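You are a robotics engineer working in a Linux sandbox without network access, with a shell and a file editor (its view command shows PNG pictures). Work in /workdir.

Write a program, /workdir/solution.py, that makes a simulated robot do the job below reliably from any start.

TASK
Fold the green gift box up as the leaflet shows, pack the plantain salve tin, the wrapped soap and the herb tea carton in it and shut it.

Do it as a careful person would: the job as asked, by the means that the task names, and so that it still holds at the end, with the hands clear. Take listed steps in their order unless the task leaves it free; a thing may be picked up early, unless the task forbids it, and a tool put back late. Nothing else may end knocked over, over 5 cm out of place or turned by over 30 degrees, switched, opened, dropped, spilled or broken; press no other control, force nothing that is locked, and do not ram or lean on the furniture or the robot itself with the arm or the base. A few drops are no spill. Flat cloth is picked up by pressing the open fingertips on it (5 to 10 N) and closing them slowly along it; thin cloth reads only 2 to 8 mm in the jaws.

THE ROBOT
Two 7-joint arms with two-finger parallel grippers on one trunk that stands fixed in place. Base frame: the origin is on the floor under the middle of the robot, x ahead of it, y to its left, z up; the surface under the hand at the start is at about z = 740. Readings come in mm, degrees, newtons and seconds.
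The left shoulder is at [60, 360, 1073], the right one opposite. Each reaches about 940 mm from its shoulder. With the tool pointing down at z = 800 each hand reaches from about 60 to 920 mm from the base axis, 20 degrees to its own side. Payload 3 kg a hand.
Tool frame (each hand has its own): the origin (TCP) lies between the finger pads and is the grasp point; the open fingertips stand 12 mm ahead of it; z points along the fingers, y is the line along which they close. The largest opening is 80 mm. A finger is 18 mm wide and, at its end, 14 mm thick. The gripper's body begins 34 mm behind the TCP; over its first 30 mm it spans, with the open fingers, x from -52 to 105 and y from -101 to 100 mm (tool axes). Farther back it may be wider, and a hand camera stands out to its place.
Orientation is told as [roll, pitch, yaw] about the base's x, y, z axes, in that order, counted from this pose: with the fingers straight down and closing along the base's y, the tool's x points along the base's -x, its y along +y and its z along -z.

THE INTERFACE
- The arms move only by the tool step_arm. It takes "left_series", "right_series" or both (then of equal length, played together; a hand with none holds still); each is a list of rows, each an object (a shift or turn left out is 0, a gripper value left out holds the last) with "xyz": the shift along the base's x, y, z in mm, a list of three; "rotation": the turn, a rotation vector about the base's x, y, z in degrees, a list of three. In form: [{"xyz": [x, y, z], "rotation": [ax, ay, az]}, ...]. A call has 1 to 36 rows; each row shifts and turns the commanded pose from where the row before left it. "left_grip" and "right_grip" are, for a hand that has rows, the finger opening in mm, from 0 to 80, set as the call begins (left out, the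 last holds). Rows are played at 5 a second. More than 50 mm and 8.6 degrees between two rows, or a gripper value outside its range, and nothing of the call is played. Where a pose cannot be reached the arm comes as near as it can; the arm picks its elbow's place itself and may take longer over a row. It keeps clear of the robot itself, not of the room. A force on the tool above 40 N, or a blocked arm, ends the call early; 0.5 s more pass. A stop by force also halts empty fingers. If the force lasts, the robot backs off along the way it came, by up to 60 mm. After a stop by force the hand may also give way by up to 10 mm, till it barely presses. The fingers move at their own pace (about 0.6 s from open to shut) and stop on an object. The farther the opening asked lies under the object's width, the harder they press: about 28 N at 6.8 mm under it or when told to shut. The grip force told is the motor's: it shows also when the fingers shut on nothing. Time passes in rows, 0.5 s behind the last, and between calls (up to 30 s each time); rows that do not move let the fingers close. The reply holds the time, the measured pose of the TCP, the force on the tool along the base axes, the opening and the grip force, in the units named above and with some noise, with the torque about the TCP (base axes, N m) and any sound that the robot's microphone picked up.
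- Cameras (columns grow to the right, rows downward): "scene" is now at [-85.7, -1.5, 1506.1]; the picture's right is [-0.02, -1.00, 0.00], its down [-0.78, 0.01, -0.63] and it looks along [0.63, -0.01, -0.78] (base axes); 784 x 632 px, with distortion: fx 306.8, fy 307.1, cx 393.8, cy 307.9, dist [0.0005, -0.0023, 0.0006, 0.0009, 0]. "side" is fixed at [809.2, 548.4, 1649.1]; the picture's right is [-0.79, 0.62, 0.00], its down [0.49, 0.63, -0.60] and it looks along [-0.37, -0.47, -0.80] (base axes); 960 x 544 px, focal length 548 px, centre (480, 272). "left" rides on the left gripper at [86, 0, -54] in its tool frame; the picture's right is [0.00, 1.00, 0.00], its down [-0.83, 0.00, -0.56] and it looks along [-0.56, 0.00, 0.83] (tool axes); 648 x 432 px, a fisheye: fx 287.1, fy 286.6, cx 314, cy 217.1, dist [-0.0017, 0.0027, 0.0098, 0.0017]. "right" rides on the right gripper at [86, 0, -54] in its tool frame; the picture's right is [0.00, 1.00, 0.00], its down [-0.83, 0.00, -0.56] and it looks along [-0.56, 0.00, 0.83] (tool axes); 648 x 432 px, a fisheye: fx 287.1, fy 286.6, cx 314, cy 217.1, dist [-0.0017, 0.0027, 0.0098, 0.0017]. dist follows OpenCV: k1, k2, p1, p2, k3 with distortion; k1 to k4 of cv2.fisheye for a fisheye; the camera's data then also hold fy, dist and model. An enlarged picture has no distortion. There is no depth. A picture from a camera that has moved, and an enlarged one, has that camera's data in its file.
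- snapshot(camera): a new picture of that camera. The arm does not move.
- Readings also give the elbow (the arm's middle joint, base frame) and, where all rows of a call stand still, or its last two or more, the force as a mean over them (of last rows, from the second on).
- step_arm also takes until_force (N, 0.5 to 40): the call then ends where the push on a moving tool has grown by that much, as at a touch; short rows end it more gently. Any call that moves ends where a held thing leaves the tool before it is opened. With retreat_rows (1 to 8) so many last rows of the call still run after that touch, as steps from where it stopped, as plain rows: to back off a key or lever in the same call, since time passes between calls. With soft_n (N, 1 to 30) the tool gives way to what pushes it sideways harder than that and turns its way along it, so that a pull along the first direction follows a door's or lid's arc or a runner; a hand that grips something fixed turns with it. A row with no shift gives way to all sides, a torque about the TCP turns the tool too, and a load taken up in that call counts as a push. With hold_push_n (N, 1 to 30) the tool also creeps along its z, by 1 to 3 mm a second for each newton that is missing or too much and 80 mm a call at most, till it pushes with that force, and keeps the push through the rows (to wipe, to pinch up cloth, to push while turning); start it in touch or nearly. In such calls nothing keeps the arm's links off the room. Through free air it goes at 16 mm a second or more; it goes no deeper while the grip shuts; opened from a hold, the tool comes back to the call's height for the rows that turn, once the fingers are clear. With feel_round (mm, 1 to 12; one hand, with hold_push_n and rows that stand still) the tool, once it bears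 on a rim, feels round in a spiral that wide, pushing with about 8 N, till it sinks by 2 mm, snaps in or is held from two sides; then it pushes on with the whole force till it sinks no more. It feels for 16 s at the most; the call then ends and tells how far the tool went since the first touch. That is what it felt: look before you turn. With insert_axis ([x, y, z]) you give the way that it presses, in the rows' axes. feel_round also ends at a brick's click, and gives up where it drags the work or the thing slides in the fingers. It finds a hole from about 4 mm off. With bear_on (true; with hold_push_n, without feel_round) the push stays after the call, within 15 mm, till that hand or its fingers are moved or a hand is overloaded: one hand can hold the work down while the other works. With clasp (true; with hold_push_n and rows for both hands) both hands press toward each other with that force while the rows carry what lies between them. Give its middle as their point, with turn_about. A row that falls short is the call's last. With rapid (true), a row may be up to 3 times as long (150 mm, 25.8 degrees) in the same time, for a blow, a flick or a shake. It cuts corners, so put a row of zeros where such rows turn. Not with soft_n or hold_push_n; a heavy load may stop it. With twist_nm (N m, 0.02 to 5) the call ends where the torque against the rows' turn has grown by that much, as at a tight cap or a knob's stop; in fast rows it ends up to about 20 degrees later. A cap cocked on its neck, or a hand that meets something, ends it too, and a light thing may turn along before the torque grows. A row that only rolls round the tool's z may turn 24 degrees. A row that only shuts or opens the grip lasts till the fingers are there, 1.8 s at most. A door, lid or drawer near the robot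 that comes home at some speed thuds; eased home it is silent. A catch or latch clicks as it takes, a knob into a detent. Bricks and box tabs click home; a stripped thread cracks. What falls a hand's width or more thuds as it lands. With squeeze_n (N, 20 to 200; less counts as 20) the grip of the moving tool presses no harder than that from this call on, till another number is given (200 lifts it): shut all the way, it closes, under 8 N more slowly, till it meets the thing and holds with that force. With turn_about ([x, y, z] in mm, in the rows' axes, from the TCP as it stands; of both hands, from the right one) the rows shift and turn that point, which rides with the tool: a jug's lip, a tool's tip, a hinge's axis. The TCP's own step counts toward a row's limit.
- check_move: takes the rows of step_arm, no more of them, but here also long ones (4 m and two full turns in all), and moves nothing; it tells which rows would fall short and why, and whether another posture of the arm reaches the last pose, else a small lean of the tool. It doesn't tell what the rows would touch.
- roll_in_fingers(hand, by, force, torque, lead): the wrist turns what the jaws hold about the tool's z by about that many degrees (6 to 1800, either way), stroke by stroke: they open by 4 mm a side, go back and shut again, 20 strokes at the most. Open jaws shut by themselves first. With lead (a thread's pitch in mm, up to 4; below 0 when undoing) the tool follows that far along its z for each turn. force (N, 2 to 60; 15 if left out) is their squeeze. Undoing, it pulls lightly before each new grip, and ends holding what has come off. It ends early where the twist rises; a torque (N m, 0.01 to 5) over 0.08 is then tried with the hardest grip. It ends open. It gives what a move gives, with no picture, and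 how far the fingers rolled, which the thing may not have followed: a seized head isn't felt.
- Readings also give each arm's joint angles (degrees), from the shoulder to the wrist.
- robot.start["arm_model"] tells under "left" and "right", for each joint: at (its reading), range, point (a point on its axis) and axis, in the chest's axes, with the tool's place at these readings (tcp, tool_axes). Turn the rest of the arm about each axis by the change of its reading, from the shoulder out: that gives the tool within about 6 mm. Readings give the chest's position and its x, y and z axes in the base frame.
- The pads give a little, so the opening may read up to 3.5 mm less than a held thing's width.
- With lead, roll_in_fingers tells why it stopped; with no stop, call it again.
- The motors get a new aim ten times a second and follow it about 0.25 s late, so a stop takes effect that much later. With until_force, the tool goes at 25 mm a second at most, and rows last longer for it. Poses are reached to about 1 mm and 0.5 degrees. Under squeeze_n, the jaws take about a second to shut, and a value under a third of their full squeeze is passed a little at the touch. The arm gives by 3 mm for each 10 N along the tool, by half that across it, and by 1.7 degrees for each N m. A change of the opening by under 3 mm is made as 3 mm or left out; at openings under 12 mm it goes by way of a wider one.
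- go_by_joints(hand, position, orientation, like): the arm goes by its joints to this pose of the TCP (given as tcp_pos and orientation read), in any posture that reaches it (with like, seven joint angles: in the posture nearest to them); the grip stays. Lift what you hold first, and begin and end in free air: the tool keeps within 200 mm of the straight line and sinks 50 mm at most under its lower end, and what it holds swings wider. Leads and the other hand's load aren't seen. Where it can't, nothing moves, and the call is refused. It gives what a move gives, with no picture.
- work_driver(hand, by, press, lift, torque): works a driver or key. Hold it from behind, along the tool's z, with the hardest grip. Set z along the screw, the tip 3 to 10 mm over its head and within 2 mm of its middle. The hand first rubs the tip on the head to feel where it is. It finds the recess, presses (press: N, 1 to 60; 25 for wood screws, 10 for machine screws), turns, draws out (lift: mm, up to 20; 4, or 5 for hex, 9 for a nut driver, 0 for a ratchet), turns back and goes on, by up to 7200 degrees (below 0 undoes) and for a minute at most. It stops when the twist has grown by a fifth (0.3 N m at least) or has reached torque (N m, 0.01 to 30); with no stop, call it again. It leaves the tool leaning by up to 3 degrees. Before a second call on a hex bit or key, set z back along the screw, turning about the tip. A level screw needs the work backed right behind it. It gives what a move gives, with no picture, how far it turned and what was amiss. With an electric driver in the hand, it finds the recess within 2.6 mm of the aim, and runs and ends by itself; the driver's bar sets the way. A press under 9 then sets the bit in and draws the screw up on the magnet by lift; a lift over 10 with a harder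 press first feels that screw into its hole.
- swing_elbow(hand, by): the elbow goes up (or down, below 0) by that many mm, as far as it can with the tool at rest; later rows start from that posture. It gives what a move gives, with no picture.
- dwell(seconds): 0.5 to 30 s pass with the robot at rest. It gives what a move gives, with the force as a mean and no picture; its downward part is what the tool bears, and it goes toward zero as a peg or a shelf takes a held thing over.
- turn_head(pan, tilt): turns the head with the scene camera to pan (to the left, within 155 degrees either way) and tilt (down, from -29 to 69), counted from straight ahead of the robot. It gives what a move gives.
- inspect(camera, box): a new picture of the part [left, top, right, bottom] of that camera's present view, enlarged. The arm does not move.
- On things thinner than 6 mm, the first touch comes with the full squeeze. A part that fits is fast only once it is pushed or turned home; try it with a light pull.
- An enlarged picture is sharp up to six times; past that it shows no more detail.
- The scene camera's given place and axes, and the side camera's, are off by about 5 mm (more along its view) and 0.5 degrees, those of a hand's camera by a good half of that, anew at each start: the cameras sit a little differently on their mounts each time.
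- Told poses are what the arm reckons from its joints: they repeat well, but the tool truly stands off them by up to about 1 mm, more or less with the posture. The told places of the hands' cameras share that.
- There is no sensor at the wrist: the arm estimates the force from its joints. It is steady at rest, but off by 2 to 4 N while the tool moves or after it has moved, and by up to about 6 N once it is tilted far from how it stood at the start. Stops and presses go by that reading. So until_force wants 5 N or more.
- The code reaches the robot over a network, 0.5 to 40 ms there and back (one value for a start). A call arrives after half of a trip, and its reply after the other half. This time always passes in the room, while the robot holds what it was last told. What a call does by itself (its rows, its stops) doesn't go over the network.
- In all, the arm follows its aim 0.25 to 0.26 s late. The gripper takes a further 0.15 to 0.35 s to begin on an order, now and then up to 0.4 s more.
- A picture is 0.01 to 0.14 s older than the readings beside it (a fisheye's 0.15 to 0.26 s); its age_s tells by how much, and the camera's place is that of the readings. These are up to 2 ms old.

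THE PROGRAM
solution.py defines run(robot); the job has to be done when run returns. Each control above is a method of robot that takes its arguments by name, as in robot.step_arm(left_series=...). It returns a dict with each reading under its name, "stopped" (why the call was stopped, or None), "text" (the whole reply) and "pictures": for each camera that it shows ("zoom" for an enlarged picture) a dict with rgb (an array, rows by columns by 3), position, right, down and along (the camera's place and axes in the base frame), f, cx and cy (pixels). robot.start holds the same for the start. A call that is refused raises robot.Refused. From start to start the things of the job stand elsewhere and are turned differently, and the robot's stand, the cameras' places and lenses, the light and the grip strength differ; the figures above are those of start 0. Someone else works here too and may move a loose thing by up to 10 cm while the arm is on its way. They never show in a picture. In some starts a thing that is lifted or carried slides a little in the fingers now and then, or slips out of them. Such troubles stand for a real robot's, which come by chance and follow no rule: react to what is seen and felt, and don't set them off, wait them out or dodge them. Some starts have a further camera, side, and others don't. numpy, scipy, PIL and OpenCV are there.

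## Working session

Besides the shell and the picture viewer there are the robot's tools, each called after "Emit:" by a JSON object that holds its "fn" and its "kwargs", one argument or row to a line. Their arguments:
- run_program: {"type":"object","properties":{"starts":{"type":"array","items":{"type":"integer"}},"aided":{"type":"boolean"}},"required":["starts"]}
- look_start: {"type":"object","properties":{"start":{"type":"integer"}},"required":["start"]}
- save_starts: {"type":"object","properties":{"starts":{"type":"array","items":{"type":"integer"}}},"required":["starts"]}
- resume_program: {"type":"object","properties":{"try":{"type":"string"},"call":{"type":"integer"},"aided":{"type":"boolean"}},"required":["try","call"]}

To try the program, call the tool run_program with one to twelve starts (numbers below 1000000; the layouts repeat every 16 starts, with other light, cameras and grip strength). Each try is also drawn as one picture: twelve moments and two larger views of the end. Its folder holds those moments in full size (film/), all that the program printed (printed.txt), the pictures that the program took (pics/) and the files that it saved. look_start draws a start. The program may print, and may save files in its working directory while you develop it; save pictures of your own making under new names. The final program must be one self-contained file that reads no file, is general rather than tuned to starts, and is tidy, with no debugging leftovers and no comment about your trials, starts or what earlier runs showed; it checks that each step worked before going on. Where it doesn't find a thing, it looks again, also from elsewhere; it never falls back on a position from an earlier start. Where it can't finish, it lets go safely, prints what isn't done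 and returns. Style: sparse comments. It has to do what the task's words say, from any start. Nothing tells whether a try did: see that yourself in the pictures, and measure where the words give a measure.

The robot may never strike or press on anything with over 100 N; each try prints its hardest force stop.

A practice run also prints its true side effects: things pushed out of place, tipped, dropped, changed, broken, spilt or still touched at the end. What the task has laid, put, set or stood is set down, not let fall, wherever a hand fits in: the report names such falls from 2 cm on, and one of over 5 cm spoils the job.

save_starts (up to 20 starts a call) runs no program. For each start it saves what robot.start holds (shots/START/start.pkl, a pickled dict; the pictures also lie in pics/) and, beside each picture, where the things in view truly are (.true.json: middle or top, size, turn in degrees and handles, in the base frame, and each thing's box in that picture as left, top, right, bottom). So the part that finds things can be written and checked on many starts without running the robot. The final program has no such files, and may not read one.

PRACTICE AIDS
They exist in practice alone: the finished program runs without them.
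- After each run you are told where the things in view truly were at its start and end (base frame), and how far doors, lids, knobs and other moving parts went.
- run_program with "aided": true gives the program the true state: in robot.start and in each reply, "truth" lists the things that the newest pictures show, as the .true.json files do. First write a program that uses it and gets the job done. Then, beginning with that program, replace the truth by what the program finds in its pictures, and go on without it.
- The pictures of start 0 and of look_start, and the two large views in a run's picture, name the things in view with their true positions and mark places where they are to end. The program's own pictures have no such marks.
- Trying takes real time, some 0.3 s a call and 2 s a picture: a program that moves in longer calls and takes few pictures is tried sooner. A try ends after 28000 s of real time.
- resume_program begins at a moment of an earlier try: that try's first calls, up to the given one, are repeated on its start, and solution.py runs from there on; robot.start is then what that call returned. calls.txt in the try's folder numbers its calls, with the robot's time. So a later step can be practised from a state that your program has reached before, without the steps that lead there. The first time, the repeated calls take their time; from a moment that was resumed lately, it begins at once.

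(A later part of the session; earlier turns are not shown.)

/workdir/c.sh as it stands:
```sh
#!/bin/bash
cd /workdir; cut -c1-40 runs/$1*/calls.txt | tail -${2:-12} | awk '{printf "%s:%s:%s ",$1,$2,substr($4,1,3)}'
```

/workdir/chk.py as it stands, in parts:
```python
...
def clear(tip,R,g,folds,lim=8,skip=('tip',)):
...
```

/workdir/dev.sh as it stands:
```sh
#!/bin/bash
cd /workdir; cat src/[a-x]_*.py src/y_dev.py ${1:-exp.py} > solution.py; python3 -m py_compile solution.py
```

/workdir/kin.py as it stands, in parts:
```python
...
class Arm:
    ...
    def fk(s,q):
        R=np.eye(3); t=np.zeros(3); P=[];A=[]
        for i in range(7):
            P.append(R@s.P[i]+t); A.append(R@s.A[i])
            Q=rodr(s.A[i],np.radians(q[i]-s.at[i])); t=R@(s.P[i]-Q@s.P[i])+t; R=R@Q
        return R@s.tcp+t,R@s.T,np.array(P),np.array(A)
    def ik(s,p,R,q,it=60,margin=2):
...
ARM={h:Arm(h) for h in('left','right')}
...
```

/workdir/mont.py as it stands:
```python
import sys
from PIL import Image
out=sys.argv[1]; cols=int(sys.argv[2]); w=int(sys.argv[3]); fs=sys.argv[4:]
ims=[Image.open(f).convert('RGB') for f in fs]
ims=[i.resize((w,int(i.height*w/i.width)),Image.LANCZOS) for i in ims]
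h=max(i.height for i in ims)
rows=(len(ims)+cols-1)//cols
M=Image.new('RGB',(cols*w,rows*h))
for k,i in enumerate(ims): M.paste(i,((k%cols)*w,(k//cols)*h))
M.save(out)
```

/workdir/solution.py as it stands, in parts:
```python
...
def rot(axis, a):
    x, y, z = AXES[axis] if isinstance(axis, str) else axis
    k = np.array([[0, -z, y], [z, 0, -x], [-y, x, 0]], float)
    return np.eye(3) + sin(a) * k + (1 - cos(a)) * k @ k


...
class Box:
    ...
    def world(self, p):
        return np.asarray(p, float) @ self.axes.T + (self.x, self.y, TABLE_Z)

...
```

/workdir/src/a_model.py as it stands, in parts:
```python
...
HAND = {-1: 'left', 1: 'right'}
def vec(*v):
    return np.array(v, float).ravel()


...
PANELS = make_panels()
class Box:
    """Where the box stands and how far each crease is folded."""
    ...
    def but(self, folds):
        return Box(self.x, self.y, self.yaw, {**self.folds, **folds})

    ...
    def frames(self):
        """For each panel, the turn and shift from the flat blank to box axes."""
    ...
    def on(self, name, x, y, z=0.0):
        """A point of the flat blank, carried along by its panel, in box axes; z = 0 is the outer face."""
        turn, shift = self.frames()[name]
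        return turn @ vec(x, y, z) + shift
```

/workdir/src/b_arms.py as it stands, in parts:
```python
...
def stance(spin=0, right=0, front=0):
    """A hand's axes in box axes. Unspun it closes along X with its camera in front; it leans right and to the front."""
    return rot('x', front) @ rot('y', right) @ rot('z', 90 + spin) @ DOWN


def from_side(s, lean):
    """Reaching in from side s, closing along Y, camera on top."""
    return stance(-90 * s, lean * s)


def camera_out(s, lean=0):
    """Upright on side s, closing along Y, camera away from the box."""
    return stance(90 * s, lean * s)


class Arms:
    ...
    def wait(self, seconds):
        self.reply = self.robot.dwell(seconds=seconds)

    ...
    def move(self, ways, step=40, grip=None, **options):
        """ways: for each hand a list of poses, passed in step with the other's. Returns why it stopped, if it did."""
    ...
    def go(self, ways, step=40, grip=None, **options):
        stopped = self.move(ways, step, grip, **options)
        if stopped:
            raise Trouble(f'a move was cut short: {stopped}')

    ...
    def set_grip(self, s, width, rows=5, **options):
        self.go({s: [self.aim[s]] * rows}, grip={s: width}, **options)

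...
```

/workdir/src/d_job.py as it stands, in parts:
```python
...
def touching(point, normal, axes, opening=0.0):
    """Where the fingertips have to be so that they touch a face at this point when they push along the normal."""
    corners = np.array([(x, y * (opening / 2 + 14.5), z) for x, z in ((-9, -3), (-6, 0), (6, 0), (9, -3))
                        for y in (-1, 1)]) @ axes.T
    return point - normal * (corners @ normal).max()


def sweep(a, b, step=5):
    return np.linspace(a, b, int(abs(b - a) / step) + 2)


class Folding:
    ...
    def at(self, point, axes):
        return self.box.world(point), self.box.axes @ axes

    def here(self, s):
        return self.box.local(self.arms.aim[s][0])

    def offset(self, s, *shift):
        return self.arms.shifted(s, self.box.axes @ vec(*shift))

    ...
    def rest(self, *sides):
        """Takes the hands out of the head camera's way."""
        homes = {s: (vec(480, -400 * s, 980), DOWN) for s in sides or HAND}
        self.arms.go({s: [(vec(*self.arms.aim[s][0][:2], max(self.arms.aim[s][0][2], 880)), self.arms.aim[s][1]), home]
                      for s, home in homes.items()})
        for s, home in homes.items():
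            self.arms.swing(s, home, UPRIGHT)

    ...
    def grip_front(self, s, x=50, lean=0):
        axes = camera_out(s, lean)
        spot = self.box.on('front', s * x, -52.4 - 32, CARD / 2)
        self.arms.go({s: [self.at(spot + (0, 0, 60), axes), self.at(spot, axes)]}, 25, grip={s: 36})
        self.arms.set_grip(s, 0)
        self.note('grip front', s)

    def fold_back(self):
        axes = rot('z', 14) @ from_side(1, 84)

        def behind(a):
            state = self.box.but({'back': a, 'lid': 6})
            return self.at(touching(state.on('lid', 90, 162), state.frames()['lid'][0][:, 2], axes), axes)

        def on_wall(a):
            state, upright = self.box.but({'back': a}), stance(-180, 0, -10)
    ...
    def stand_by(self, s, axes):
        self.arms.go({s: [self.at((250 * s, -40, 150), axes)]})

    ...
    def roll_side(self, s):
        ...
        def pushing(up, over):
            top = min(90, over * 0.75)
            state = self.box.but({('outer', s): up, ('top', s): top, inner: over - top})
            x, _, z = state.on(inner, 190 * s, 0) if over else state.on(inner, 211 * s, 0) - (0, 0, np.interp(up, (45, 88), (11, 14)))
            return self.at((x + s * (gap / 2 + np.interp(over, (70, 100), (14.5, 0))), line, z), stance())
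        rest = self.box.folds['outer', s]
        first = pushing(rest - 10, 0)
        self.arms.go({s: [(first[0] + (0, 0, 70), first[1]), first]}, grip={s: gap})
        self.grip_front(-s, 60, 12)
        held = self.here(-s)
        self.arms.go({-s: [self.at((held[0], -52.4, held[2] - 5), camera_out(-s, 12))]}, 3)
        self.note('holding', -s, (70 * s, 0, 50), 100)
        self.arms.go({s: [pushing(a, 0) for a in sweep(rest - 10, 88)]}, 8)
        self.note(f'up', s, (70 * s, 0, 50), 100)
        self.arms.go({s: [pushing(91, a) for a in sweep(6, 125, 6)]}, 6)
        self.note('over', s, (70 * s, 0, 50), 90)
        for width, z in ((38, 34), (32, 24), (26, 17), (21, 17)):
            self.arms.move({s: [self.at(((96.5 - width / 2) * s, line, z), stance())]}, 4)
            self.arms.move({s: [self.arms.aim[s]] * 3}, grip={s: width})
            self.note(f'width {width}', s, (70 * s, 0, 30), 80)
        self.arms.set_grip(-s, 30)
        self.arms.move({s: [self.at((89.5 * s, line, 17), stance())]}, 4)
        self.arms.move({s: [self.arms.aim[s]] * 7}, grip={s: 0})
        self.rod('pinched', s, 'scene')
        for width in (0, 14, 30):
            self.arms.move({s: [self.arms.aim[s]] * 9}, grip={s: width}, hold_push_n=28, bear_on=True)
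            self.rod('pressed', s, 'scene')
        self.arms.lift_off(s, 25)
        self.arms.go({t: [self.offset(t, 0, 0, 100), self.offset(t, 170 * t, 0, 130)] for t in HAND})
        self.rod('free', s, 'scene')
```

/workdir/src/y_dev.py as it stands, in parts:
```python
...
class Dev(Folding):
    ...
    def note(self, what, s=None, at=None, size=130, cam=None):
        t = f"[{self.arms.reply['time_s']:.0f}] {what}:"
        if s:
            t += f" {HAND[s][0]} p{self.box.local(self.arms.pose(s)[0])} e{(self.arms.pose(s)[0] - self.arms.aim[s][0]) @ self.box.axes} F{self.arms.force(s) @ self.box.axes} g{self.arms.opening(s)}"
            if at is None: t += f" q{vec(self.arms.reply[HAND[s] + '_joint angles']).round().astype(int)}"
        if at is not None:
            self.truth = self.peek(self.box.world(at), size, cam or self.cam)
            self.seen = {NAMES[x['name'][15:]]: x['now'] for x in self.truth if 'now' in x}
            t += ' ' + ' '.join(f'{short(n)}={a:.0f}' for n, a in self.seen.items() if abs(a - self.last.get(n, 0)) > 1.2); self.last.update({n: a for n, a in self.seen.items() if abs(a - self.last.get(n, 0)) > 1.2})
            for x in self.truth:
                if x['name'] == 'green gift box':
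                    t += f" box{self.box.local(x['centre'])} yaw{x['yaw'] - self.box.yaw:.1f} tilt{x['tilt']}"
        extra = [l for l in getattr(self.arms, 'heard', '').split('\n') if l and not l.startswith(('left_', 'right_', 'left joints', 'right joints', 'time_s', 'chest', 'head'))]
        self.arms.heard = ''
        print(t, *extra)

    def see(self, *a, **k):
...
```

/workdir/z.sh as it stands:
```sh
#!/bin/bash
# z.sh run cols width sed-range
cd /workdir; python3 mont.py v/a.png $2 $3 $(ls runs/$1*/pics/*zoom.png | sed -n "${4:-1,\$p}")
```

View /workdir/v/a.png

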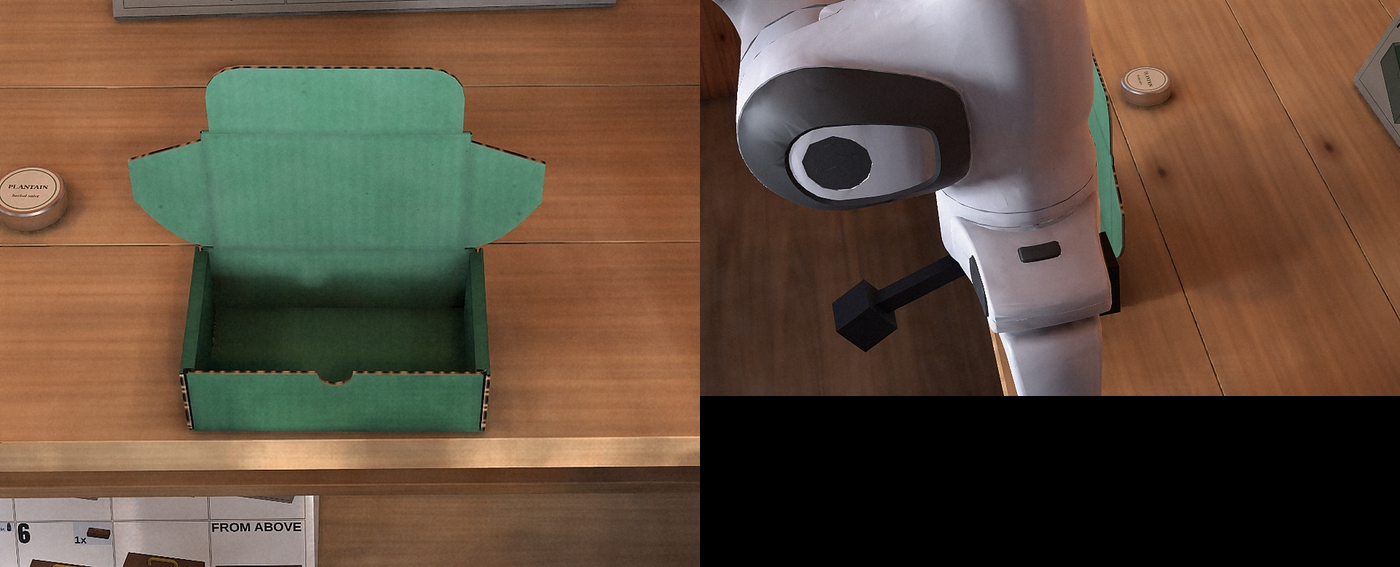

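```bash
cd /workdir && cat dry.py && sed -n 1,60p kin.py
```

```text
"""dry run of solution.py on offline IK"""
import sys,pickle,runpy,traceback,numpy as np
from scipy.spatial.transform import Rotation as Ro
from kin import ARM
D=np.diag([-1.,1,-1])
class Fake:
    Refused=RuntimeError
    def __init__(s,n=15,ik=True):
        s.start=pickle.load(open(f'/workdir/shots/{n}/start.pkl','rb')); s.r=dict(s.start); s.ik=ik; s.seen=set(); s.t=0
        s.q={h:np.array(s.r[h+'_joint angles']) for h in ARM}
        s.P={h:[np.array(s.r[h+'_tcp_pos']),Ro.from_euler('xyz',s.r[h+'_orientation'],degrees=True).as_matrix()@D] for h in ARM}
    def out(s):
        for h,(p,R) in s.P.items():
            s.r[h+'_tcp_pos']=p; s.r[h+'_orientation']=Ro.from_matrix(R@D).as_euler('xyz',degrees=True); s.r[h+'_joint angles']=s.q[h]
        s.r.update(text='',stopped=None,time_s=s.t); return dict(s.r)
    def step_arm(s,**k):
        for h in ARM:
            if h+'_grip' in k: s.r[h+'_grip_width']=max(3,k[h+'_grip'])
            for row in k.get(h+'_series',[]):
                assert np.linalg.norm(row['xyz'])<=50 and np.linalg.norm(row['rotation'])<=8.6,row
                s.P[h]=[s.P[h][0]+row['xyz'],Ro.from_rotvec(row['rotation'],degrees=True).as_matrix()@s.P[h][1]]
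                if s.ik:
                    q0=s.q[h]; s.q[h],e=ARM[h].ik(*s.P[h],q0,it=25)
                    w=tuple(f'{f.name}:{f.lineno}' for f in traceback.extract_stack() if 'solution' in f.filename and f.name not in('move','go'))
                    if (e>1 or abs(s.q[h]-q0).max()>35) and (h,w) not in s.seen: s.seen.add((h,w)); print('IK',h,w[-3:],round(e),'jump',round(abs(s.q[h]-q0).max()),s.P[h][0].round(),s.q[h].round())
        s.t+=.5+.2*max(len(k.get(h+'_series',[])) for h in ARM); return s.out()
    def go_by_joints(s,hand,position,orientation,like):
        s.P[hand]=[np.array(position),Ro.from_euler('xyz',orientation,degrees=True).as_matrix()@D]
        s.q[hand],e=ARM[hand].ik(*s.P[hand],like,it=200); s.t+=3
        if e>1: print('swing fails',hand,position,s.q[hand])
        return s.out()
    def dwell(s,seconds): s.t+=seconds; return s.out()
if __name__=='__main__':
    m=runpy.run_path('solution.py'); Dv=m['Dev']
    Dv.note=lambda j,w,s=None,*a,**k: print(w,{h:q.round() for h,q in j.robot.q.items()}) if '-v' in sys.argv else None
    Dv.see=lambda *a,**k:None
    f=Fake(); m['run'](f); print('time',f.t)
import numpy as np, pickle
from scipy.spatial.transform import Rotation as Ro
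from lib import *
AM=pickle.load(open('/workdir/shots/0/start.pkl','rb'))['arm_model']
CH=np.array([0,0,1073.])
def rodr(a,t):
    K=np.array([[0,-a[2],a[1]],[a[2],0,-a[0]],[-a[1],a[0],0]]); return np.eye(3)+np.sin(t)*K+(1-np.cos(t))*K@K
class Arm:
    def __init__(s,h):
        m=AM[h]; s.at=np.array(m['at']); s.lim=np.array(m['range']); s.P=np.array(m['point'])+CH
        s.A=np.array(m['axis']); s.A/=np.linalg.norm(s.A,axis=1)[:,None]; s.tcp=np.array(m['tcp'])+CH; s.T=np.array(m['tool_axes']).T
    def fk(s,q):
        R=np.eye(3); t=np.zeros(3); P=[];A=[]
        for i in range(7):
            P.append(R@s.P[i]+t); A.append(R@s.A[i])
            Q=rodr(s.A[i],np.radians(q[i]-s.at[i])); t=R@(s.P[i]-Q@s.P[i])+t; R=R@Q
        return R@s.tcp+t,R@s.T,np.array(P),np.array(A)
    def ik(s,p,R,q,it=60,margin=2):
        q=np.array(q,float)
        for k in range(it):
            x,X,P,A=s.fk(q); e=np.r_[(p-x)/300,Ro.from_matrix(R@X.T).as_rotvec()]
            if np.linalg.norm(e)<1e-4: break
            J=np.r_[np.cross(A,x-P).T/300,A.T]
            u=(q-s.lim.mean(1))/(np.ptp(s.lim,axis=1)/2); W=np.diag(1/(1+8*u**8))
            Ji=W@J.T@np.linalg.inv(J@W@J.T+1e-3*np.eye(6))
            dq=Ji@e+(np.eye(7)-Ji@J)@(-.05*u**7)*(k<3)
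            dq*=min(1,.3/np.abs(dq).max()); q=np.clip(q+np.degrees(dq),s.lim[:,0]+margin,s.lim[:,1]-margin)
        return q,np.linalg.norm(e)*300
    def track(s,way,q=None):
        q=s.at if q is None else q; p,R=s.fk(q)[:2]; worst=0
        for p1,R1 in way:
            rv=Ro.from_matrix(R1@R.T).as_rotvec(); n=int(max(np.linalg.norm(p1-p)/40,np.linalg.norm(rv)/.14))+1
            for i in range(1,n+1):
                q,e=s.ik(p+(p1-p)*i/n,Ro.from_rotvec(rv*i/n).as_matrix()@R,q); worst=max(worst,e)
            p,R=p1,R1
        return q,worst
ARM={h:Arm(h) for h in('left','right')}
if __name__=='__main__':
    F=Frame(611,-10,-89)
    print(ARM['left'].track([F.tip([-120,0,3],rot('y',-30)@rot('z',90)@RB)]),[9.3, 39.5, 12.6, 115.2, 54.5, 25.2, 59.5])
    print(ARM['right'].track([F.tip([50,-125,0],RB)]),[27.6, 31.7, 6.0, 130.5, -9.9, 18.1, 40.9])
    print(ARM['left'].track([F.tip([-100,30,200],rot('z',90)@RB),F.tip([10,40,100],rot('x',-15)@rot('z',180)@RB)]))
    print(ARM['left'].fk([9.3, 39.5, 12.6, 115.2, 54.5, 25.2, 59.5]))
    for h in ARM:
        for yaw in (-180,-135,-90,0,90,135,180):
            print(h,yaw,ARM[h].track([(np.array([480,0,800.]),rot('z',yaw/2)@R0),(np.array([480,0,760.]),rot('z',yaw)@R0)]))
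```

```bash
cd /workdir && sed -i 's/Dv.see=lambda \*a,\*\*k:None/Dv.see=Dv.rod=lambda *a,**k:None/' dry.py && python3 - <<'E'
p='src/d_job.py'; t=open(p).read()
t=t.replace('''        for width in (0, 14, 30):
            self.arms.move({s: [self.arms.aim[s]] * 9}, grip={s: width}, hold_push_n=28, bear_on=True)
''','''        for width, force in ((0, 16), (0, 26), (14, 24), (30, 10)):
            self.arms.move({s: [self.arms.aim[s]] * 7}, grip={s: width}, hold_push_n=force, bear_on=True)
''')
t=t.replace('''        self.grip_front(-s, 60, 12)
        held = self.here(-s)
        self.arms.go({-s: [self.at((held[0], -52.4, held[2] - 5), camera_out(-s, 12))]}, 3)
''','''        self.hold_front(-s, 60, 12)
''')
t=t.replace('''    def fold_back(self):''','''    def hold_front(self, s, x, lean=0):
        self.grip_front(s, x, lean)
        held = self.here(s)
        self.arms.go({s: [self.at((held[0], -52.4, held[2] - 5), camera_out(s, lean))]}, 3)

    def free_front(self, s):
        self.arms.set_grip(s, 36)
        self.arms.go({s: [self.offset(s, 0, -2, 40), self.offset(s, 0, -70, 60), self.offset(s, 200 * s, -70, 100)]})

    def fold_back(self):''')
t+='''
    def pushing(self, folds, name, axes, contacts):
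        """contacts: corners of a fingertip, each with the spot that it meets as it rolls over the panel."""
        state = self.box.but(folds)
        normal = state.frames()[name][0][:, 2]
        corner, spot = max(contacts, key=lambda contact: contact[0] @ normal)
        return self.at(state.on(name, *spot) - corner, axes)

    def fold_wing(self, s, most=147):
        axes, wing = from_side(s, 80), ('wing', s)
        contacts = [(vec(-s, -39.5, 0), (124 * s, 163.5)), (vec(-s, -25, 0), (109.5 * s, 163.5))]

        def folded(a):
            return self.pushing({wing: a, 'lid': self.box.folds['lid'] + np.interp(a, (70, 150), (1, -8))}, wing, axes, contacts)
        first = folded(min(self.box.folds[wing], 90) - 25)
        self.arms.go({s: [(first[0] + self.box.axes @ (70 * s, 0, 0), first[1]), first]}, grip={s: 50})
        self.arms.go({s: [folded(a) for a in sweep(min(self.box.folds[wing], 90) - 25, 90, 8)]}, 8)
        self.note('wing 90', s, (60 * s, 30, 110), 100)
        self.arms.go({s: [folded(a) for a in sweep(90, most, 8)]}, 8)
        self.arms.wait(8)
        self.note('wing held', s, (60 * s, 30, 110), 100)
        self.arms.go({s: [folded(a) for a in sweep(most, 70, 15)]}, 15)
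        self.arms.go({s: [self.offset(s, 80 * s, 0, 0)]})
        self.note('wing', s, (60 * s, 30, 110), 100)

    def fold_tuck(self, s):
        axes = from_side(s, 80)
        contacts = [(vec(0, -39.5, -7), (52 * s, 251)), (vec(0, -25, -7), (52 * s, 236.5))]

        def folded(a):
            return self.pushing({'tuck': a, 'lid': 3}, 'tuck', axes, contacts)
        first = folded(-35)
        self.arms.go({s: [(first[0] + self.box.axes @ (100 * s, 0, 0), first[1]), first]}, grip={s: 50})
        self.arms.go({s: [folded(a) for a in sweep(-35, 98, 8)]}, 8)
        self.arms.wait(4)
        self.note('tuck held', s, (0, 30, 140), 120)
        self.arms.go({s: [folded(a) for a in sweep(98, 35, 15)]}, 15)
        self.arms.go({s: [self.offset(s, 100 * s, 0, 0)]})

    def shut_lid(self):
        axes, behind = stance(), stance(-180, 0, -30)
        contacts = [(vec(0, -6, 0), (0, 254)), (vec(0, 6, 0), (0, 242)), (vec(0, 9, 3), (0, 238))]

        def folded(lid, tuck):
            return self.pushing({'lid': lid, 'tuck': tuck}, 'tuck', axes, contacts)
        stop = touching(vec(0, 55, 45), vec(0, -1, 0), behind, 60)
        first = folded(self.box.folds['lid'], 35)
        self.arms.go({1: [self.at((200, -40, 240), axes), (first[0] + (0, 0, 30), axes @ np.eye(3) if 0 else first[1]), first],
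                      -1: [self.at((-200, 150, 120), behind), self.at(stop + (0, 80, 0), behind)]}, grip={1: 60, -1: 60})
        self.arms.go({1: [folded(self.box.folds['lid'], a) for a in sweep(35, 90)] + [folded(a, 90 + a / 3) for a in sweep(2, 22, 3)]}, 8)
        self.note('22', 1, (0, 0, 90), 130); self.see()
        self.arms.go({-1: [self.at(stop + (0, 10, 0), behind), self.at(stop, behind)]}, 15)
        self.note('stop', -1)
        path = (22, 55, 62, 72), (97, 114, 113, 106)
        for a, b in ((22, 50), (50, 62), (62, 72)):
            self.arms.go({1: [folded(c, np.interp(c, *path)) for c in sweep(a, b, 3)]}, 8)
            self.note(f'{b}', 1, (0, 0, 90), 130)
'''
open(p,'w').write(t)
E
cat > exp.py <<'E'

def tray(*a):
    b=Box(*a)
    return b.but({n:90 for n in PANELS if n not in ('floor','lid','tuck') and n[0]!='wing'})
def run(robot):
    j=Dev(robot,tray(557.9,-11.5,-93.1)); A=j.arms; j.cam='scene'
    for s in (1,-1):
        j.stand_by(-s,camera_out(-s)); j.stand_by(s,from_side(s,80))
        A.go({-s:[j.at((-100*s,-110,110),camera_out(-s)),j.at((0,-110,100),camera_out(-s))]})
        j.hold_front(-s,-20)
        j.fold_wing(s)
        if s<0: j.fold_tuck(s)
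        j.free_front(-s)
        j.rest(); j.see()
    j.shut_lid()
E
./dev.sh; python3 dry.py
```

```text
IK left ('run:588', 'shut_lid:486') 5 jump 10 [718. 113. 845.] [  15.   79.   11.   22.   -3.  108. -163.]
IK left ('run:588', 'shut_lid:490') 33 jump 17 [691. -19. 795.] [  24.   83.   13.   22.   -1.  102. -154.]
time 126.80000000000001
```

```bash
cd /workdir && cat > /tmp/k.py <<'E'
import sys; sys.path.insert(0,'/workdir')
import runpy
from kin import ARM
from chk import clear,hh
m=runpy.run_path('/workdir/solution.py'); globals().update({k:v for k,v in m.items() if not k.startswith('__')})
for sl,bl in ((0,20),(20,20),(30,20),(30,25),(33,30),(30,40)):
  R=rot('y',-sl)@stance(-180,0,-bl); tip=touching(vec(0,54,46),vec(0,-1,0),R,0)
  print(sl,bl,clear(tip,R,0,{**tray(0,0,0).folds,'lid':22,'tuck':97,('wing',-1):90}))
  for x in (400,560,600):
    b=Box(x,0,-90); A=b.axes@R; q,e=ARM['left'].ik(b.world(tip)-12*A[:,2],A,[20,50,10,80,20,60,-150],it=200)
    print('   ',x,q.round(),round(e), ARM['left'].fk(q)[2][3:].round().tolist())
b=Box(560,0,-90); A=b.axes@stance(); q,e=ARM['right'].ik(b.world((0,-15,140))-12*A[:,2],A,[20,20,10,120,0,40,20],it=200); print(q,ARM['right'].fk(q)[2][3:].round())
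E
python3 /tmp/k.py
```

```text
0 20 black/lid:0
    400 [  30.   32.    9.  115.   10.   49. -150.] 0 [[260.0, 230.0, 1296.0], [465.0, 45.0, 1018.0], [465.0, 45.0, 1018.0], [500.0, 0.0, 891.0]]
    560 [  26.   52.    5.   78.    6.   68. -153.] 0 [[326.0, 222.0, 1202.0], [623.0, 40.0, 1019.0], [623.0, 40.0, 1019.0], [660.0, 0.0, 891.0]]
    600 [  25.   60.    5.   63.    5.   75. -154.] 0 [[342.0, 220.0, 1158.0], [662.0, 39.0, 1019.0], [662.0, 39.0, 1019.0], [700.0, 0.0, 891.0]]
20 20 black/lid:0
    400 [  14.   32.   22.  123.   27.   37. -173.] 0 [[277.0, 275.0, 1302.0], [454.0, 91.0, 1004.0], [454.0, 91.0, 1004.0], [500.0, 36.0, 885.0]]
    560 [  14.   49.   15.   88.   18.   56. -170.] 0 [[337.0, 267.0, 1219.0], [615.0, 95.0, 1002.0], [615.0, 95.0, 1002.0], [660.0, 36.0, 885.0]]
    600 [  15.   56.   14.   76.   16.   62. -169.] 0 [[351.0, 263.0, 1185.0], [655.0, 96.0, 1001.0], [655.0, 96.0, 1001.0], [700.0, 36.0, 885.0]]
30 20 body/back:6 body/lid:7 body/back ear-1:8 body/outer-1:7 black/lid:0 mid-1/back:7 mid-1/lid:7
    400 [   3.   34.   31.  125.   35.   34. -186.] 0 [[293.0, 305.0, 1295.0], [454.0, 110.0, 995.0], [454.0, 110.0, 995.0], [500.0, 53.0, 877.0]]
    560 [   7.   50.   21.   91.   23.   52. -179.] 0 [[346.0, 294.0, 1217.0], [614.0, 119.0, 990.0], [614.0, 119.0, 990.0], [660.0, 53.0, 877.0]]
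    600 [   8.   56.   20.   79.   21.   58. -177.] 0 [[358.0, 288.0, 1186.0], [654.0, 121.0, 988.0], [654.0, 121.0, 988.0], [700.0, 53.0, 877.0]]
30 25 black/lid:0
    400 [   4.   36.   29.  122.   32.   41. -185.] 0 [[299.0, 304.0, 1288.0], [474.0, 112.0, 994.0], [474.0, 112.0, 994.0], [508.0, 51.0, 874.0]]
    560 [   8.   53.   21.   86.   22.   60. -178.] 0 [[352.0, 292.0, 1202.0], [634.0, 120.0, 989.0], [634.0, 120.0, 989.0], [668.0, 51.0, 874.0]]
    600 [   9.   60.   19.   72.   20.   66. -177.] 0 [[364.0, 285.0, 1166.0], [674.0, 122.0, 987.0], [674.0, 122.0, 987.0], [708.0, 51.0, 874.0]]
33 30 black/lid:1
    400 [   2.   38.   30.  118.   32.   47. -187.] 0 [[311.0, 312.0, 1276.0], [494.0, 119.0, 987.0], [494.0, 119.0, 987.0], [516.0, 53.0, 867.0]]
    560 [   6.   57.   22.   80.   22.   67. -180.] 0 [[361.0, 296.0, 1182.0], [654.0, 127.0, 982.0], [654.0, 127.0, 982.0], [676.0, 53.0, 867.0]]
    600 [   8.   64.   21.   65.   20.   74. -178.] 0 [[371.0, 287.0, 1140.0], [694.0, 130.0, 980.0], [694.0, 130.0, 980.0], [716.0, 53.0, 867.0]]
30 40 
    400 [   5.   43.   26.  109.   27.   61. -182.] 0 [[324.0, 299.0, 1256.0], [532.0, 110.0, 982.0], [532.0, 110.0, 982.0], [531.0, 43.0, 860.0]]
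    560 [  10.   65.   20.   63.   19.   85. -175.] 0 [[371.0, 279.0, 1134.0], [693.0, 119.0, 976.0], [693.0, 119.0, 976.0], [691.0, 43.0, 860.0]]
    600 [  11.   86.   35.   27.    2.  100. -168.] 1 [[366.0, 255.0, 1026.0], [733.0, 128.0, 970.0], [733.0, 128.0, 970.0], [730.0, 43.0, 860.0]]
[ 28.7  23.2   8.2 115.4  -4.9  41.7  39.8] [[ 230. -254. 1331.]
 [ 477.  -56. 1099.]
 [ 477.  -56. 1099.]
 [ 545.    0.  992.]]
```

```bash
cd /workdir && python3 - <<'E'
p='src/d_job.py'; t=open(p).read()
t=t.replace("axes, behind = stance(), stance(-180, 0, -30)","axes, behind = stance(), rot('y', -28) @ stance(-180, 0, -28)")
t=t.replace("behind, 60)\n","behind)\n").replace("grip={1: 60, -1: 60})","grip={1: 60, -1: 0})").replace("axes @ np.eye(3) if 0 else ","")
t=t.replace("sweep(2, 22, 3)","sweep(2, 30, 3)").replace("path = (22, 55, 62, 72), (97,","path = (30, 55, 62, 72), (100,").replace("((22, 50)","((30, 50)").replace("self.at((-200, 150, 120), behind), self.at(stop + (0, 80, 0), behind)","self.at((-250, 90, 120), behind), self.at(stop + (-80, 45, 0), behind)")
open(p,'w').write(t)
E
./dev.sh; python3 dry.py
```

```text
time 127.7
```

Emit:
{"fn": "resume_program", "kwargs": {
  "try": "037_start15",
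  "call": 295,
  "aided": true
}}

```text
start 15: the program crashed; ended at 612 s after 59 calls; force stops 1, the hardest at 40 N; side effects: gift lid is still touched; picture: runs/038_start15/film.png
truly, at the start (base frame, mm): green gift box middle [611.0, -10.0, 741.0], turned -89.0 degrees; plantain salve tin middle [721.0, 208.0, 749.0], turned -94.0 degrees; green gift box inside top [615.0, -10.0, 743.0], turned -89.0 degrees; wrapped soap middle [591.0, 286.0, 749.0], turned 25.0 degrees; herb tea carton middle [736.0, -393.0, 749.0], turned -177.0 degrees; green gift box right front ear middle [534.0, -125.0, 741.0], turned to -0.0 degrees (shut 90.0, open 0.0); green gift box right wall top middle [614.0, -164.0, 741.0], turned to 0.0 degrees (shut 90.0, open 0.0); green gift box right outer wall middle [613.0, -132.0, 741.0], turned to -0.0 degrees (shut 90.0, open 0.0); green gift box right inner wall middle [615.0, -195.0, 741.0], turned to 0.0 degrees (shut 90.0, open 0.0); green gift box front wall middle [530.0, -12.0, 741.0], turned to -0.0 degrees (shut 90.0, open 0.0); green gift box left inner wall middle [607.0, 175.0, 741.0], turned to 0.0 degrees (shut 90.0, open 0.0); green gift box left front ear middle [529.0, 101.0, 741.0], turned to -0.0 degrees (shut 90.0, open 0.0); green gift box right back ear middle [693.0, -122.0, 741.0], turned to 0.0 degrees (shut 90.0, open 0.0); green gift box left wall top middle [608.0, 143.0, 741.0], turned to 0.0 degrees (shut 90.0, open 0.0); green gift box left outer wall middle [608.0, 112.0, 741.0], turned to -0.0 degrees (shut 90.0, open 0.0); green gift box back wall middle [692.0, -9.0, 741.0], turned to -0.0 degrees (shut 90.0, open 0.0)
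truly, at the end (base frame, mm): green gift box middle [531.0, -9.0, 742.0], turned -101.0 degrees; plantain salve tin middle [721.0, 208.0, 749.0], turned -94.0 degrees; green gift box inside top [535.0, -10.0, 743.0], turned -101.0 degrees; wrapped soap middle [591.0, 286.0, 749.0], turned 25.0 degrees; herb tea carton middle [736.0, -393.0, 749.0], turned -177.0 degrees; green gift box back wall middle [581.0, -19.0, 771.0], turned to 91.3 degrees (shut 90.0, open 0.0); green gift box tuck flap middle [487.0, -1.0, 876.0], turned to 36.7 degrees (shut 90.0, open 0.0); green gift box lid middle [546.0, -12.0, 836.0], turned to 42.3 degrees (shut 90.0, open 0.0); green gift box left back ear middle [576.0, 74.0, 769.0], turned to 89.5 degrees (shut 90.0, open 0.0); green gift box left lid wing middle [546.0, 72.0, 822.0], turned to 87.4 degrees (shut 90.0, open 0.0); green gift box left inner wall middle [547.0, 76.0, 771.0], turned to 86.0 degrees (shut 90.0, open 0.0); green gift box left wall top middle [547.0, 79.0, 799.0], turned to 93.2 degrees (shut 90.0, open 0.0); green gift box right lid wing middle [515.0, -91.0, 822.0], turned to 87.4 degrees (shut 90.0, open 0.0); green gift box left outer wall middle [548.0, 83.0, 771.0], turned to 89.5 degrees (shut 90.0, open 0.0); green gift box right back ear middle [542.0, -103.0, 768.0], turned to 89.5 degrees (shut 90.0, open 0.0); green gift box front wall middle [479.0, 0.0, 770.0], turned to 89.5 degrees (shut 90.0, open 0.0)
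truly, parts that move: green gift box right front ear turns from 90 (shut) to 0 (open) degrees: -0 at the start, -0 to 89.5 on the way, 89.4 at the end; green gift box right wall top turns from 90 (shut) to 0 (open) degrees: 0 at the start, 0 to 93.6 on the way, 93.6 at the end; green gift box right outer wall turns from 90 (shut) to 0 (open) degrees: -0 at the start, -0 to 89.5 on the way, 89.5 at the end; green gift box right inner wall turns from 90 (shut) to 0 (open) degrees: 0 at the start, 0 to 89.1 on the way, 89.1 at the end; green gift box front wall turns from 90 (shut) to 0 (open) degrees: -0 at the start, -0 to 90.8 on the way, 89.5 at the end; green gift box left inner wall turns from 90 (shut) to 0 (open) degrees: 0 at the start, 0 to 106.5 on the way, 86 at the end; green gift box left front ear turns from 90 (shut) to 0 (open) degrees: -0 at the start, -0 to 90 on the way, 89.4 at the end; green gift box right back ear turns from 90 (shut) to 0 (open) degrees: 0 at the start, 0 to 89.5 on the way, 89.5 at the end
0.5] F[ 0.4 -1.6 -0.7] g50.0 wingR=139 lid=-4 back=89 box[-0.6  1.1  1. ] yaw1.1 tilt0 stops so far: 1, the hardest at 40 N
[524] wing: r p[178.6  50.  111.9] e[-0.2 -2.1 -0.1] F[-5.9  1.3 -0.6] g50.0 wingR=82 topL=90 outerL=90 box[-0.6  1.1  2. ] yaw1.1 tilt0 stops so far: 1, the hardest at 40 N
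  see Box(559.1,-11.1,-92.6) front~90 back~89 feL=89 beL=89 outerL=90 topL=90 innerL=90 feR=89 beR=89 wingR=82 outerR=90 topR=90 innerR=89 res 0.6
[551] grip front: r p[-19.8 -51.7  34.2] e[0.2 0.8 0.7] F[ 0.2  0.5 -0.6] g3.0 q[ 28  34  11 119 -12  29 -39] stops so far: 1, the hardest at 40 N
[558] wing 90: l p[-84.9  53.8 114.8] e[-0.4  0.6  0.2] F[ 1.   1.3 -2.3] g50.0 wingL=92 beL=90 lid=-1 back=90 box[-1.1  0.9  2. ] yaw-0.4 tilt1 stops so far: 1, the hardest at 40 N
[568] wing held: l p[-62.2  70.7 115.1] e[-1.5  0.   0.6] F[-2.3 -0.5  0.5] g50.3 wingL=138 lid=-4 back=88 box[0.8 2.  1. ] yaw-1.4 tilt0 stops so far: 1, the hardest at 40 N
[571] wing: l p[-178.2   53.9  113.2] e[ 0.6 -0.2  0.2] F[ 3.6  0.6 -0.7] g50.0 wingL=82 box[-0.2  1.9  2. ] yaw-0.4 tilt0 stops so far: 1, the hardest at 40 N
[582] tuck held: l p[-52.8  55.6 180.6] e[-0.8  7.1 16.7] F[ 1.  11.4 34.7] g47.7 tuck=68 lid=1 box[ 0.  -2.1  2. ] yaw-0.4 tilt0 stops so far: 1, the hardest at 40 N
  see Box(561.0,-9.1,-93.8) front~89 back~90 feL=89 beL=90 wingL=82 outerL=90 topL=90 innerL=90 feR=89 beR=90 wingR=82 outerR=90 topR=90 innerR=89 res 0.7
[609] 22: r p[ -2.  -30.3 144.7] e[-2.  -1.4 16.9] F[ 7.5 -7.7 35.5] g59.9 tuck=37 lid=32 wingL=83 back=90 topL=93 topR=94 innerL=87 box[ -0.6 -37.1   1. ] yaw-0.2 tilt0 stops so far: 1, the hardest at 40 N
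  see Box(523.6,-6.0,-94.1) front=90 back=90 lid=32 tuck=37 feL~89 beL=90 wingL=83 outerL=90 topL=94 innerL=87 feR~89 beR~90 wingR=83 outerR~90 topR=94 innerR~89 res 0.6
Traceback (most recent call last):
  File "solution.py", line 588, in run
    j.shut_lid()
    ~~~~~~~~~~^^
  File "solution.py", line 490, in shut_lid
    self.arms.go({-1: [self.at(stop + (0, 10, 0), behind), self.at(stop, behind)]}, 15)
    ~~~~~~~~~~~~^^^^^^^^^^^^^^^^^^^^^^^^^^^^^^^^^^^^^^^^^^^^^^^^^^^^^^^^^^^^^^^^^^^^^^^
  File "solution.py", line 199, in go
    raise Trouble(f'a move was cut short: {stopped}')
<run_path>.Trouble: a move was cut short: out of reach
```

```bash
cd /workdir && ls runs/038*/pics/*zoom.png | wc -l; ./z.sh 038 3 600 '1,2p;7p;9p;12p'; ./c.sh 038 60
```

```text
14
295:489.4:go_ 296:492.9:ste 297:497.3:ste 298:500.1:ste 299:501.9:ste 300:503.8:ste 301:504.7:ste 302:506.6:ste 303:510.3:ste 304:510.4:sna 305:510.4:ins 306:512.7:ste 307:521.2:dwe 308:521.2:ins 309:523.2:ste 310:524.1:ste 311:524.1:ins 312:527.2:ste 313:529.8:ste 314:534.3:ste 315:535.1:go_ 316:535.9:go_ 317:535.9:ins 318:535.9:sna 319:535.9:ins 320:539.4:ste 321:543.7:ste 322:546.6:ste 323:548.3:ste 324:551.0:ste 325:551.9:ste 326:553.8:ste 327:557.5:ste 328:557.5:ins 329:559.9:ste 330:568.4:dwe 331:568.4:ins 332:570.4:ste 333:571.3:ste 334:571.3:ins 335:573.0:ste 336:577.2:ste 337:581.7:dwe 338:581.7:ins 339:583.4:ste 340:584.5:ste 341:586.4:ste 342:589.0:ste 343:593.5:ste 344:594.3:go_ 345:595.0:go_ 346:595.0:ins 347:595.0:ins 348:602.9:ste 349:603.6:ste 350:609.0:ste 351:609.0:ins 352:609.0:ins 353:609.0:ins 354:612.2:ste 
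```

View /workdir/v/a.png

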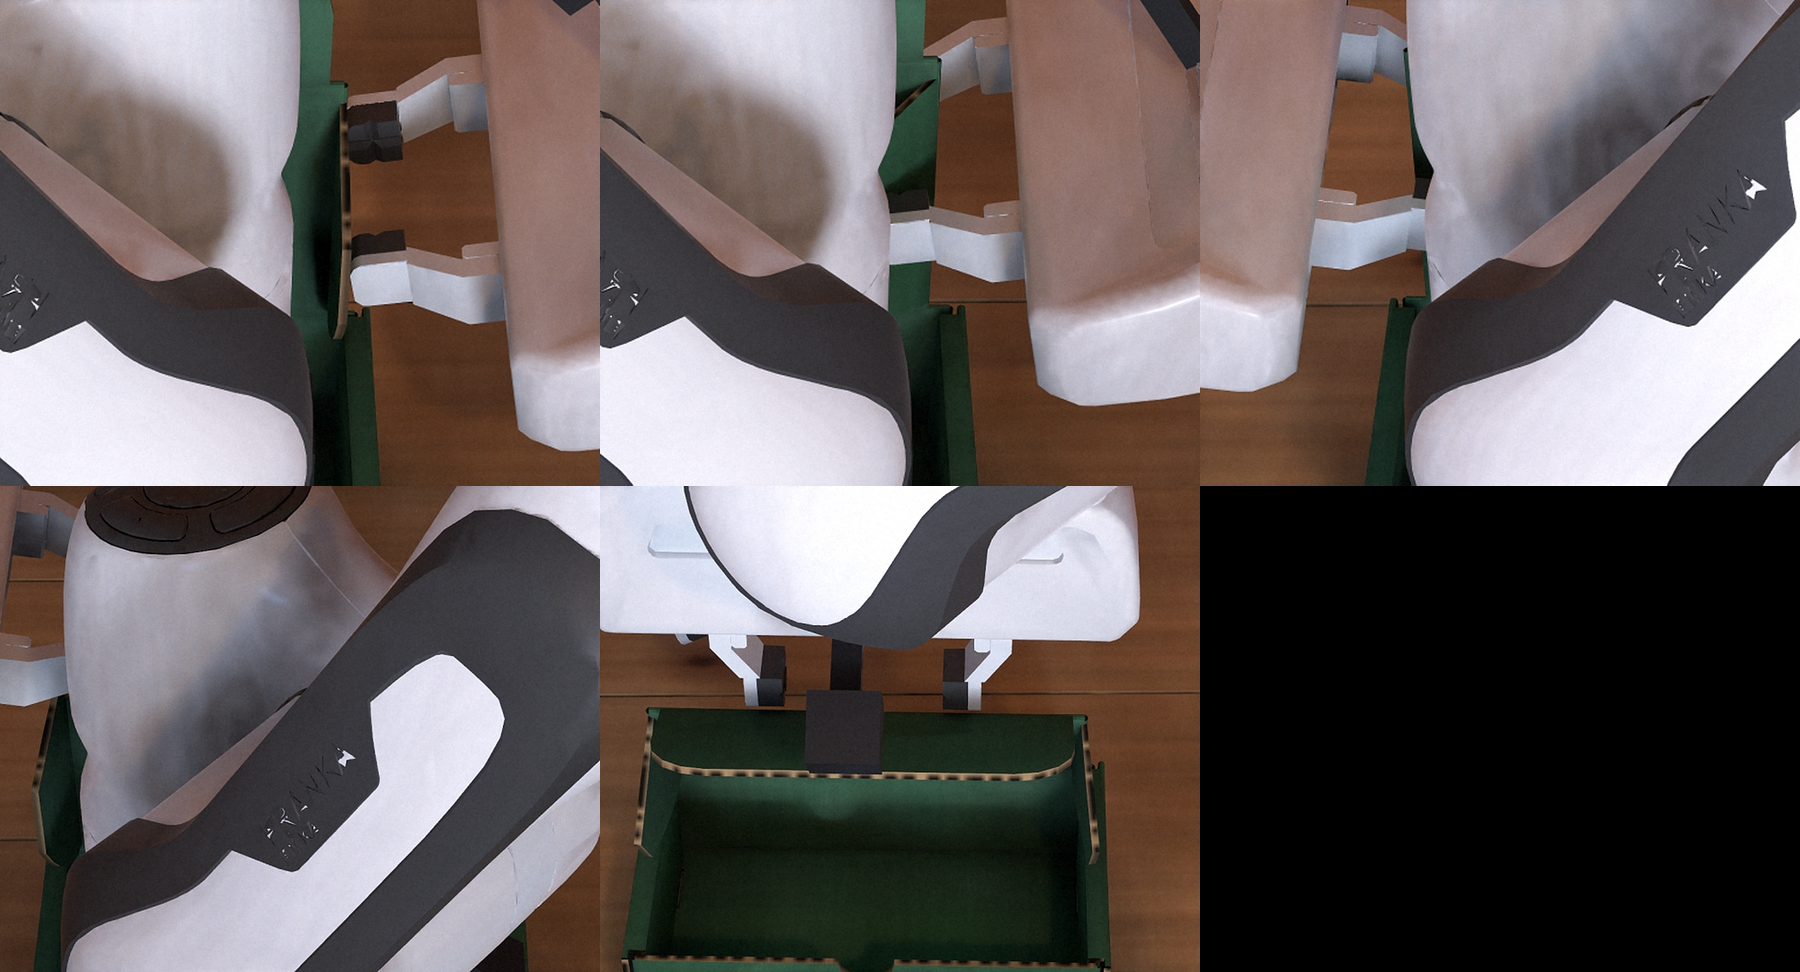

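```bash
cd /workdir && python3 - <<'E'
p='src/d_job.py'; t=open(p).read()
t=t.replace("most=147","most=156").replace("sweep(-35, 98, 8)]}, 8)\n        self.arms.wait(4)","sweep(-35, 106, 8)]}, 8)\n        self.arms.wait(7)").replace("sweep(98, 35, 15)","sweep(106, 35, 15)")
open(p,'w').write(t)
E
cat >> src/y_dev.py <<'E'


def tray(*a):
    return Box(*a).but({n: 90 for n in PANELS if n not in ('floor', 'lid', 'tuck') and n[0] != 'wing'})


def run(robot):
    j = Dev(robot, START); j.cam = 'scene'
    try:
        main(j, j.arms)
    except Trouble as e:
        import traceback
        print(e, [f'{f.name}:{f.lineno}' for f in traceback.extract_tb(e.__traceback__)][2:])
        for s in HAND: j.note('fail', s)
E
sed -i "s/'time_s', 'chest', 'head'))/'time_s', 'chest', 'head', 'stops so'))/" src/y_dev.py
cat > exp.py <<'E'

START=tray(557.9,-11.5,-93.1)
def main(j,A):
    for s in (1,-1):
        j.stand_by(-s,camera_out(-s)); j.stand_by(s,from_side(s,80))
        A.go({-s:[j.at((-100*s,-110,110),camera_out(-s)),j.at((0,-110,100),camera_out(-s))]})
        if s>0:
            j.grip_front(-s,-20); held=j.here(-s); j.box=Box(585,0,-90,j.box.folds)
            A.go({-s:[j.at(held,camera_out(-s)),j.at(held-(0,0,5),camera_out(-s))]},5)
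        else: j.hold_front(-s,-20)
        if s>0: j.fold_tuck(s)
        j.fold_wing(s)
        j.free_front(-s)
        j.rest(); j.see()
    j.shut_lid()
E
./dev.sh; python3 dry.py
```

```text
time 132.50000000000003
```

Emit:
{"fn": "resume_program", "kwargs": {
  "try": "037_start15",
  "call": 295,
  "aided": true
}}

```text
start 15: the program ran to its end; ended at 512 s after 8 calls; force stops 1, the hardest at 41 N; side effects: gift front is still touched; gift flap is still touched; picture: runs/039_start15/film.png
truly, at the start (base frame, mm): green gift box middle [611.0, -10.0, 741.0], turned -89.0 degrees; plantain salve tin middle [721.0, 208.0, 749.0], turned -94.0 degrees; green gift box inside top [615.0, -10.0, 743.0], turned -89.0 degrees; wrapped soap middle [591.0, 286.0, 749.0], turned 25.0 degrees; herb tea carton middle [736.0, -393.0, 749.0], turned -177.0 degrees; green gift box right front ear middle [534.0, -125.0, 741.0], turned to -0.0 degrees (shut 90.0, open 0.0); green gift box right wall top middle [614.0, -164.0, 741.0], turned to 0.0 degrees (shut 90.0, open 0.0); green gift box right outer wall middle [613.0, -132.0, 741.0], turned to -0.0 degrees (shut 90.0, open 0.0); green gift box right inner wall middle [615.0, -195.0, 741.0], turned to 0.0 degrees (shut 90.0, open 0.0); green gift box front wall middle [530.0, -12.0, 741.0], turned to -0.0 degrees (shut 90.0, open 0.0); green gift box left inner wall middle [607.0, 175.0, 741.0], turned to 0.0 degrees (shut 90.0, open 0.0); green gift box left front ear middle [529.0, 101.0, 741.0], turned to -0.0 degrees (shut 90.0, open 0.0); green gift box right back ear middle [693.0, -122.0, 741.0], turned to 0.0 degrees (shut 90.0, open 0.0); green gift box left wall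 top middle [608.0, 143.0, 741.0], turned to 0.0 degrees (shut 90.0, open 0.0); green gift box left outer wall middle [608.0, 112.0, 741.0], turned to -0.0 degrees (shut 90.0, open 0.0); green gift box back wall middle [692.0, -9.0, 741.0], turned to -0.0 degrees (shut 90.0, open 0.0)
truly, at the end (base frame, mm): green gift box middle [582.0, -1.0, 742.0], turned -90.0 degrees; plantain salve tin middle [721.0, 208.0, 749.0], turned -94.0 degrees; green gift box inside top [586.0, -1.0, 743.0], turned -90.0 degrees; wrapped soap middle [591.0, 286.0, 749.0], turned 25.0 degrees; herb tea carton middle [736.0, -393.0, 749.0], turned -177.0 degrees; green gift box front wall middle [530.0, -1.0, 770.0], turned to 90.1 degrees (shut 90.0, open 0.0); green gift box tuck flap middle [610.0, -1.0, 912.0], turned to 57.9 degrees (shut 90.0, open 0.0); green gift box right inner wall middle [582.0, -87.0, 771.0], turned to 89.1 degrees (shut 90.0, open 0.0); green gift box right lid wing middle [633.0, -104.0, 850.0], turned to 1.2 degrees (shut 90.0, open 0.0); green gift box right wall top middle [582.0, -91.0, 799.0], turned to 90.2 degrees (shut 90.0, open 0.0); green gift box right outer wall middle [582.0, -94.0, 770.0], turned to 89.5 degrees (shut 90.0, open 0.0); green gift box lid middle [634.0, -1.0, 849.0], turned to 3.1 degrees (shut 90.0, open 0.0); green gift box back wall middle [635.0, -1.0, 770.0], turned to 89.4 degrees (shut 90.0, open 0.0); green gift box right back ear middle [612.0, -91.0, 769.0], turned to 89.4 degrees (shut 90.0, open 0.0); green gift box left wall top middle [583.0, 89.0, 799.0], turned to 89.7 degrees (shut 90.0, open 0.0); green gift box left outer wall middle [583.0, 93.0, 770.0], turned to 89.5 degrees (shut 90.0, open 0.0)
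truly, parts that move: green gift box right front ear turns from 90 (shut) to 0 (open) degrees: -0 at the start, -0 to -0 on the way, -0 at the end; green gift box right wall top turns from 90 (shut) to 0 (open) degrees: 0 at the start, 0 to 90.2 on the way, 90.2 at the end; green gift box right outer wall turns from 90 (shut) to 0 (open) degrees: -0 at the start, -0 to 89.5 on the way, 89.5 at the end; green gift box right inner wall turns from 90 (shut) to 0 (open) degrees: 0 at the start, 0 to 89.1 on the way, 89.1 at the end; green gift box front wall turns from 90 (shut) to 0 (open) degrees: -0 at the start, -0 to 90.4 on the way, 90.1 at the end; green gift box left inner wall turns from 90 (shut) to 0 (open) degrees: 0 at the start, 0 to 89.6 on the way, 89.6 at the end; green gift box left front ear turns from 90 (shut) to 0 (open) degrees: -0 at the start, -0 to -0 on the way, -0 at the end; green gift box right back ear turns from 90 (shut) to 0 (open) degrees: 0 at the start, 0 to 89.4 on the way, 89.4 at the end
[503] grip front: l p[ 19.2 -52.8  33.2] e[-0.8 -0.4 -0.3] F[-0.1 -0.6 -0.7] g3.0 q[ 30  34  11 117 -12  29 -44]
a move was cut short: stopped in row 18 (right hand): the force on the tool passed its limit at 41 N (the readings are from after the stop); the commanded pose is now the measured one ['fold_tuck:472', 'go:199']
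[512] fail: l p[ 20.  -54.9  25.5] e[ 0.  -2.5 -3. ] F[-1.1 -1.9  1. ] g3.0 q[ 28  37  10 113 -12  31 -44] stopped in row 18 (right hand): the force on the tool passed its limit at 41 N (the readings are from after the stop); the commanded pose is now the measured one
[512] fail: r p[ 52.9  52.9 186.9] e[0. 0. 0.] F[-3.2  3.   3.6] g49.6 q[  7  33   4 111  91  73  38]
```

```bash
cd /workdir; cat > exp.py <<'E'

START=tray(557.9,-11.5,-93.1)
def main(j,A):
    for s in (1,-1):
        j.stand_by(-s,camera_out(-s)); j.stand_by(s,from_side(s,80))
        A.go({-s:[j.at((-100*s,-110,110),camera_out(-s)),j.at((0,-110,100),camera_out(-s))]})
        if s>0:
            j.grip_front(-s,48,24); held=j.here(-s); j.box=Box(585,0,-90,j.box.folds)
            A.go({-s:[j.at(held,camera_out(-s,24)),j.at(held-(0,0,5),camera_out(-s,24))]},5)
            j.fold_tuck(s)
            j.note('tuck', -s, (0, 30, 140), 120)
        else: j.hold_front(-s,10)
        j.fold_wing(s)
        j.free_front(-s)
        j.rest(); j.see()
    j.shut_lid()
E
./dev.sh; python3 dry.py
```

```text
time 132.70000000000002
```

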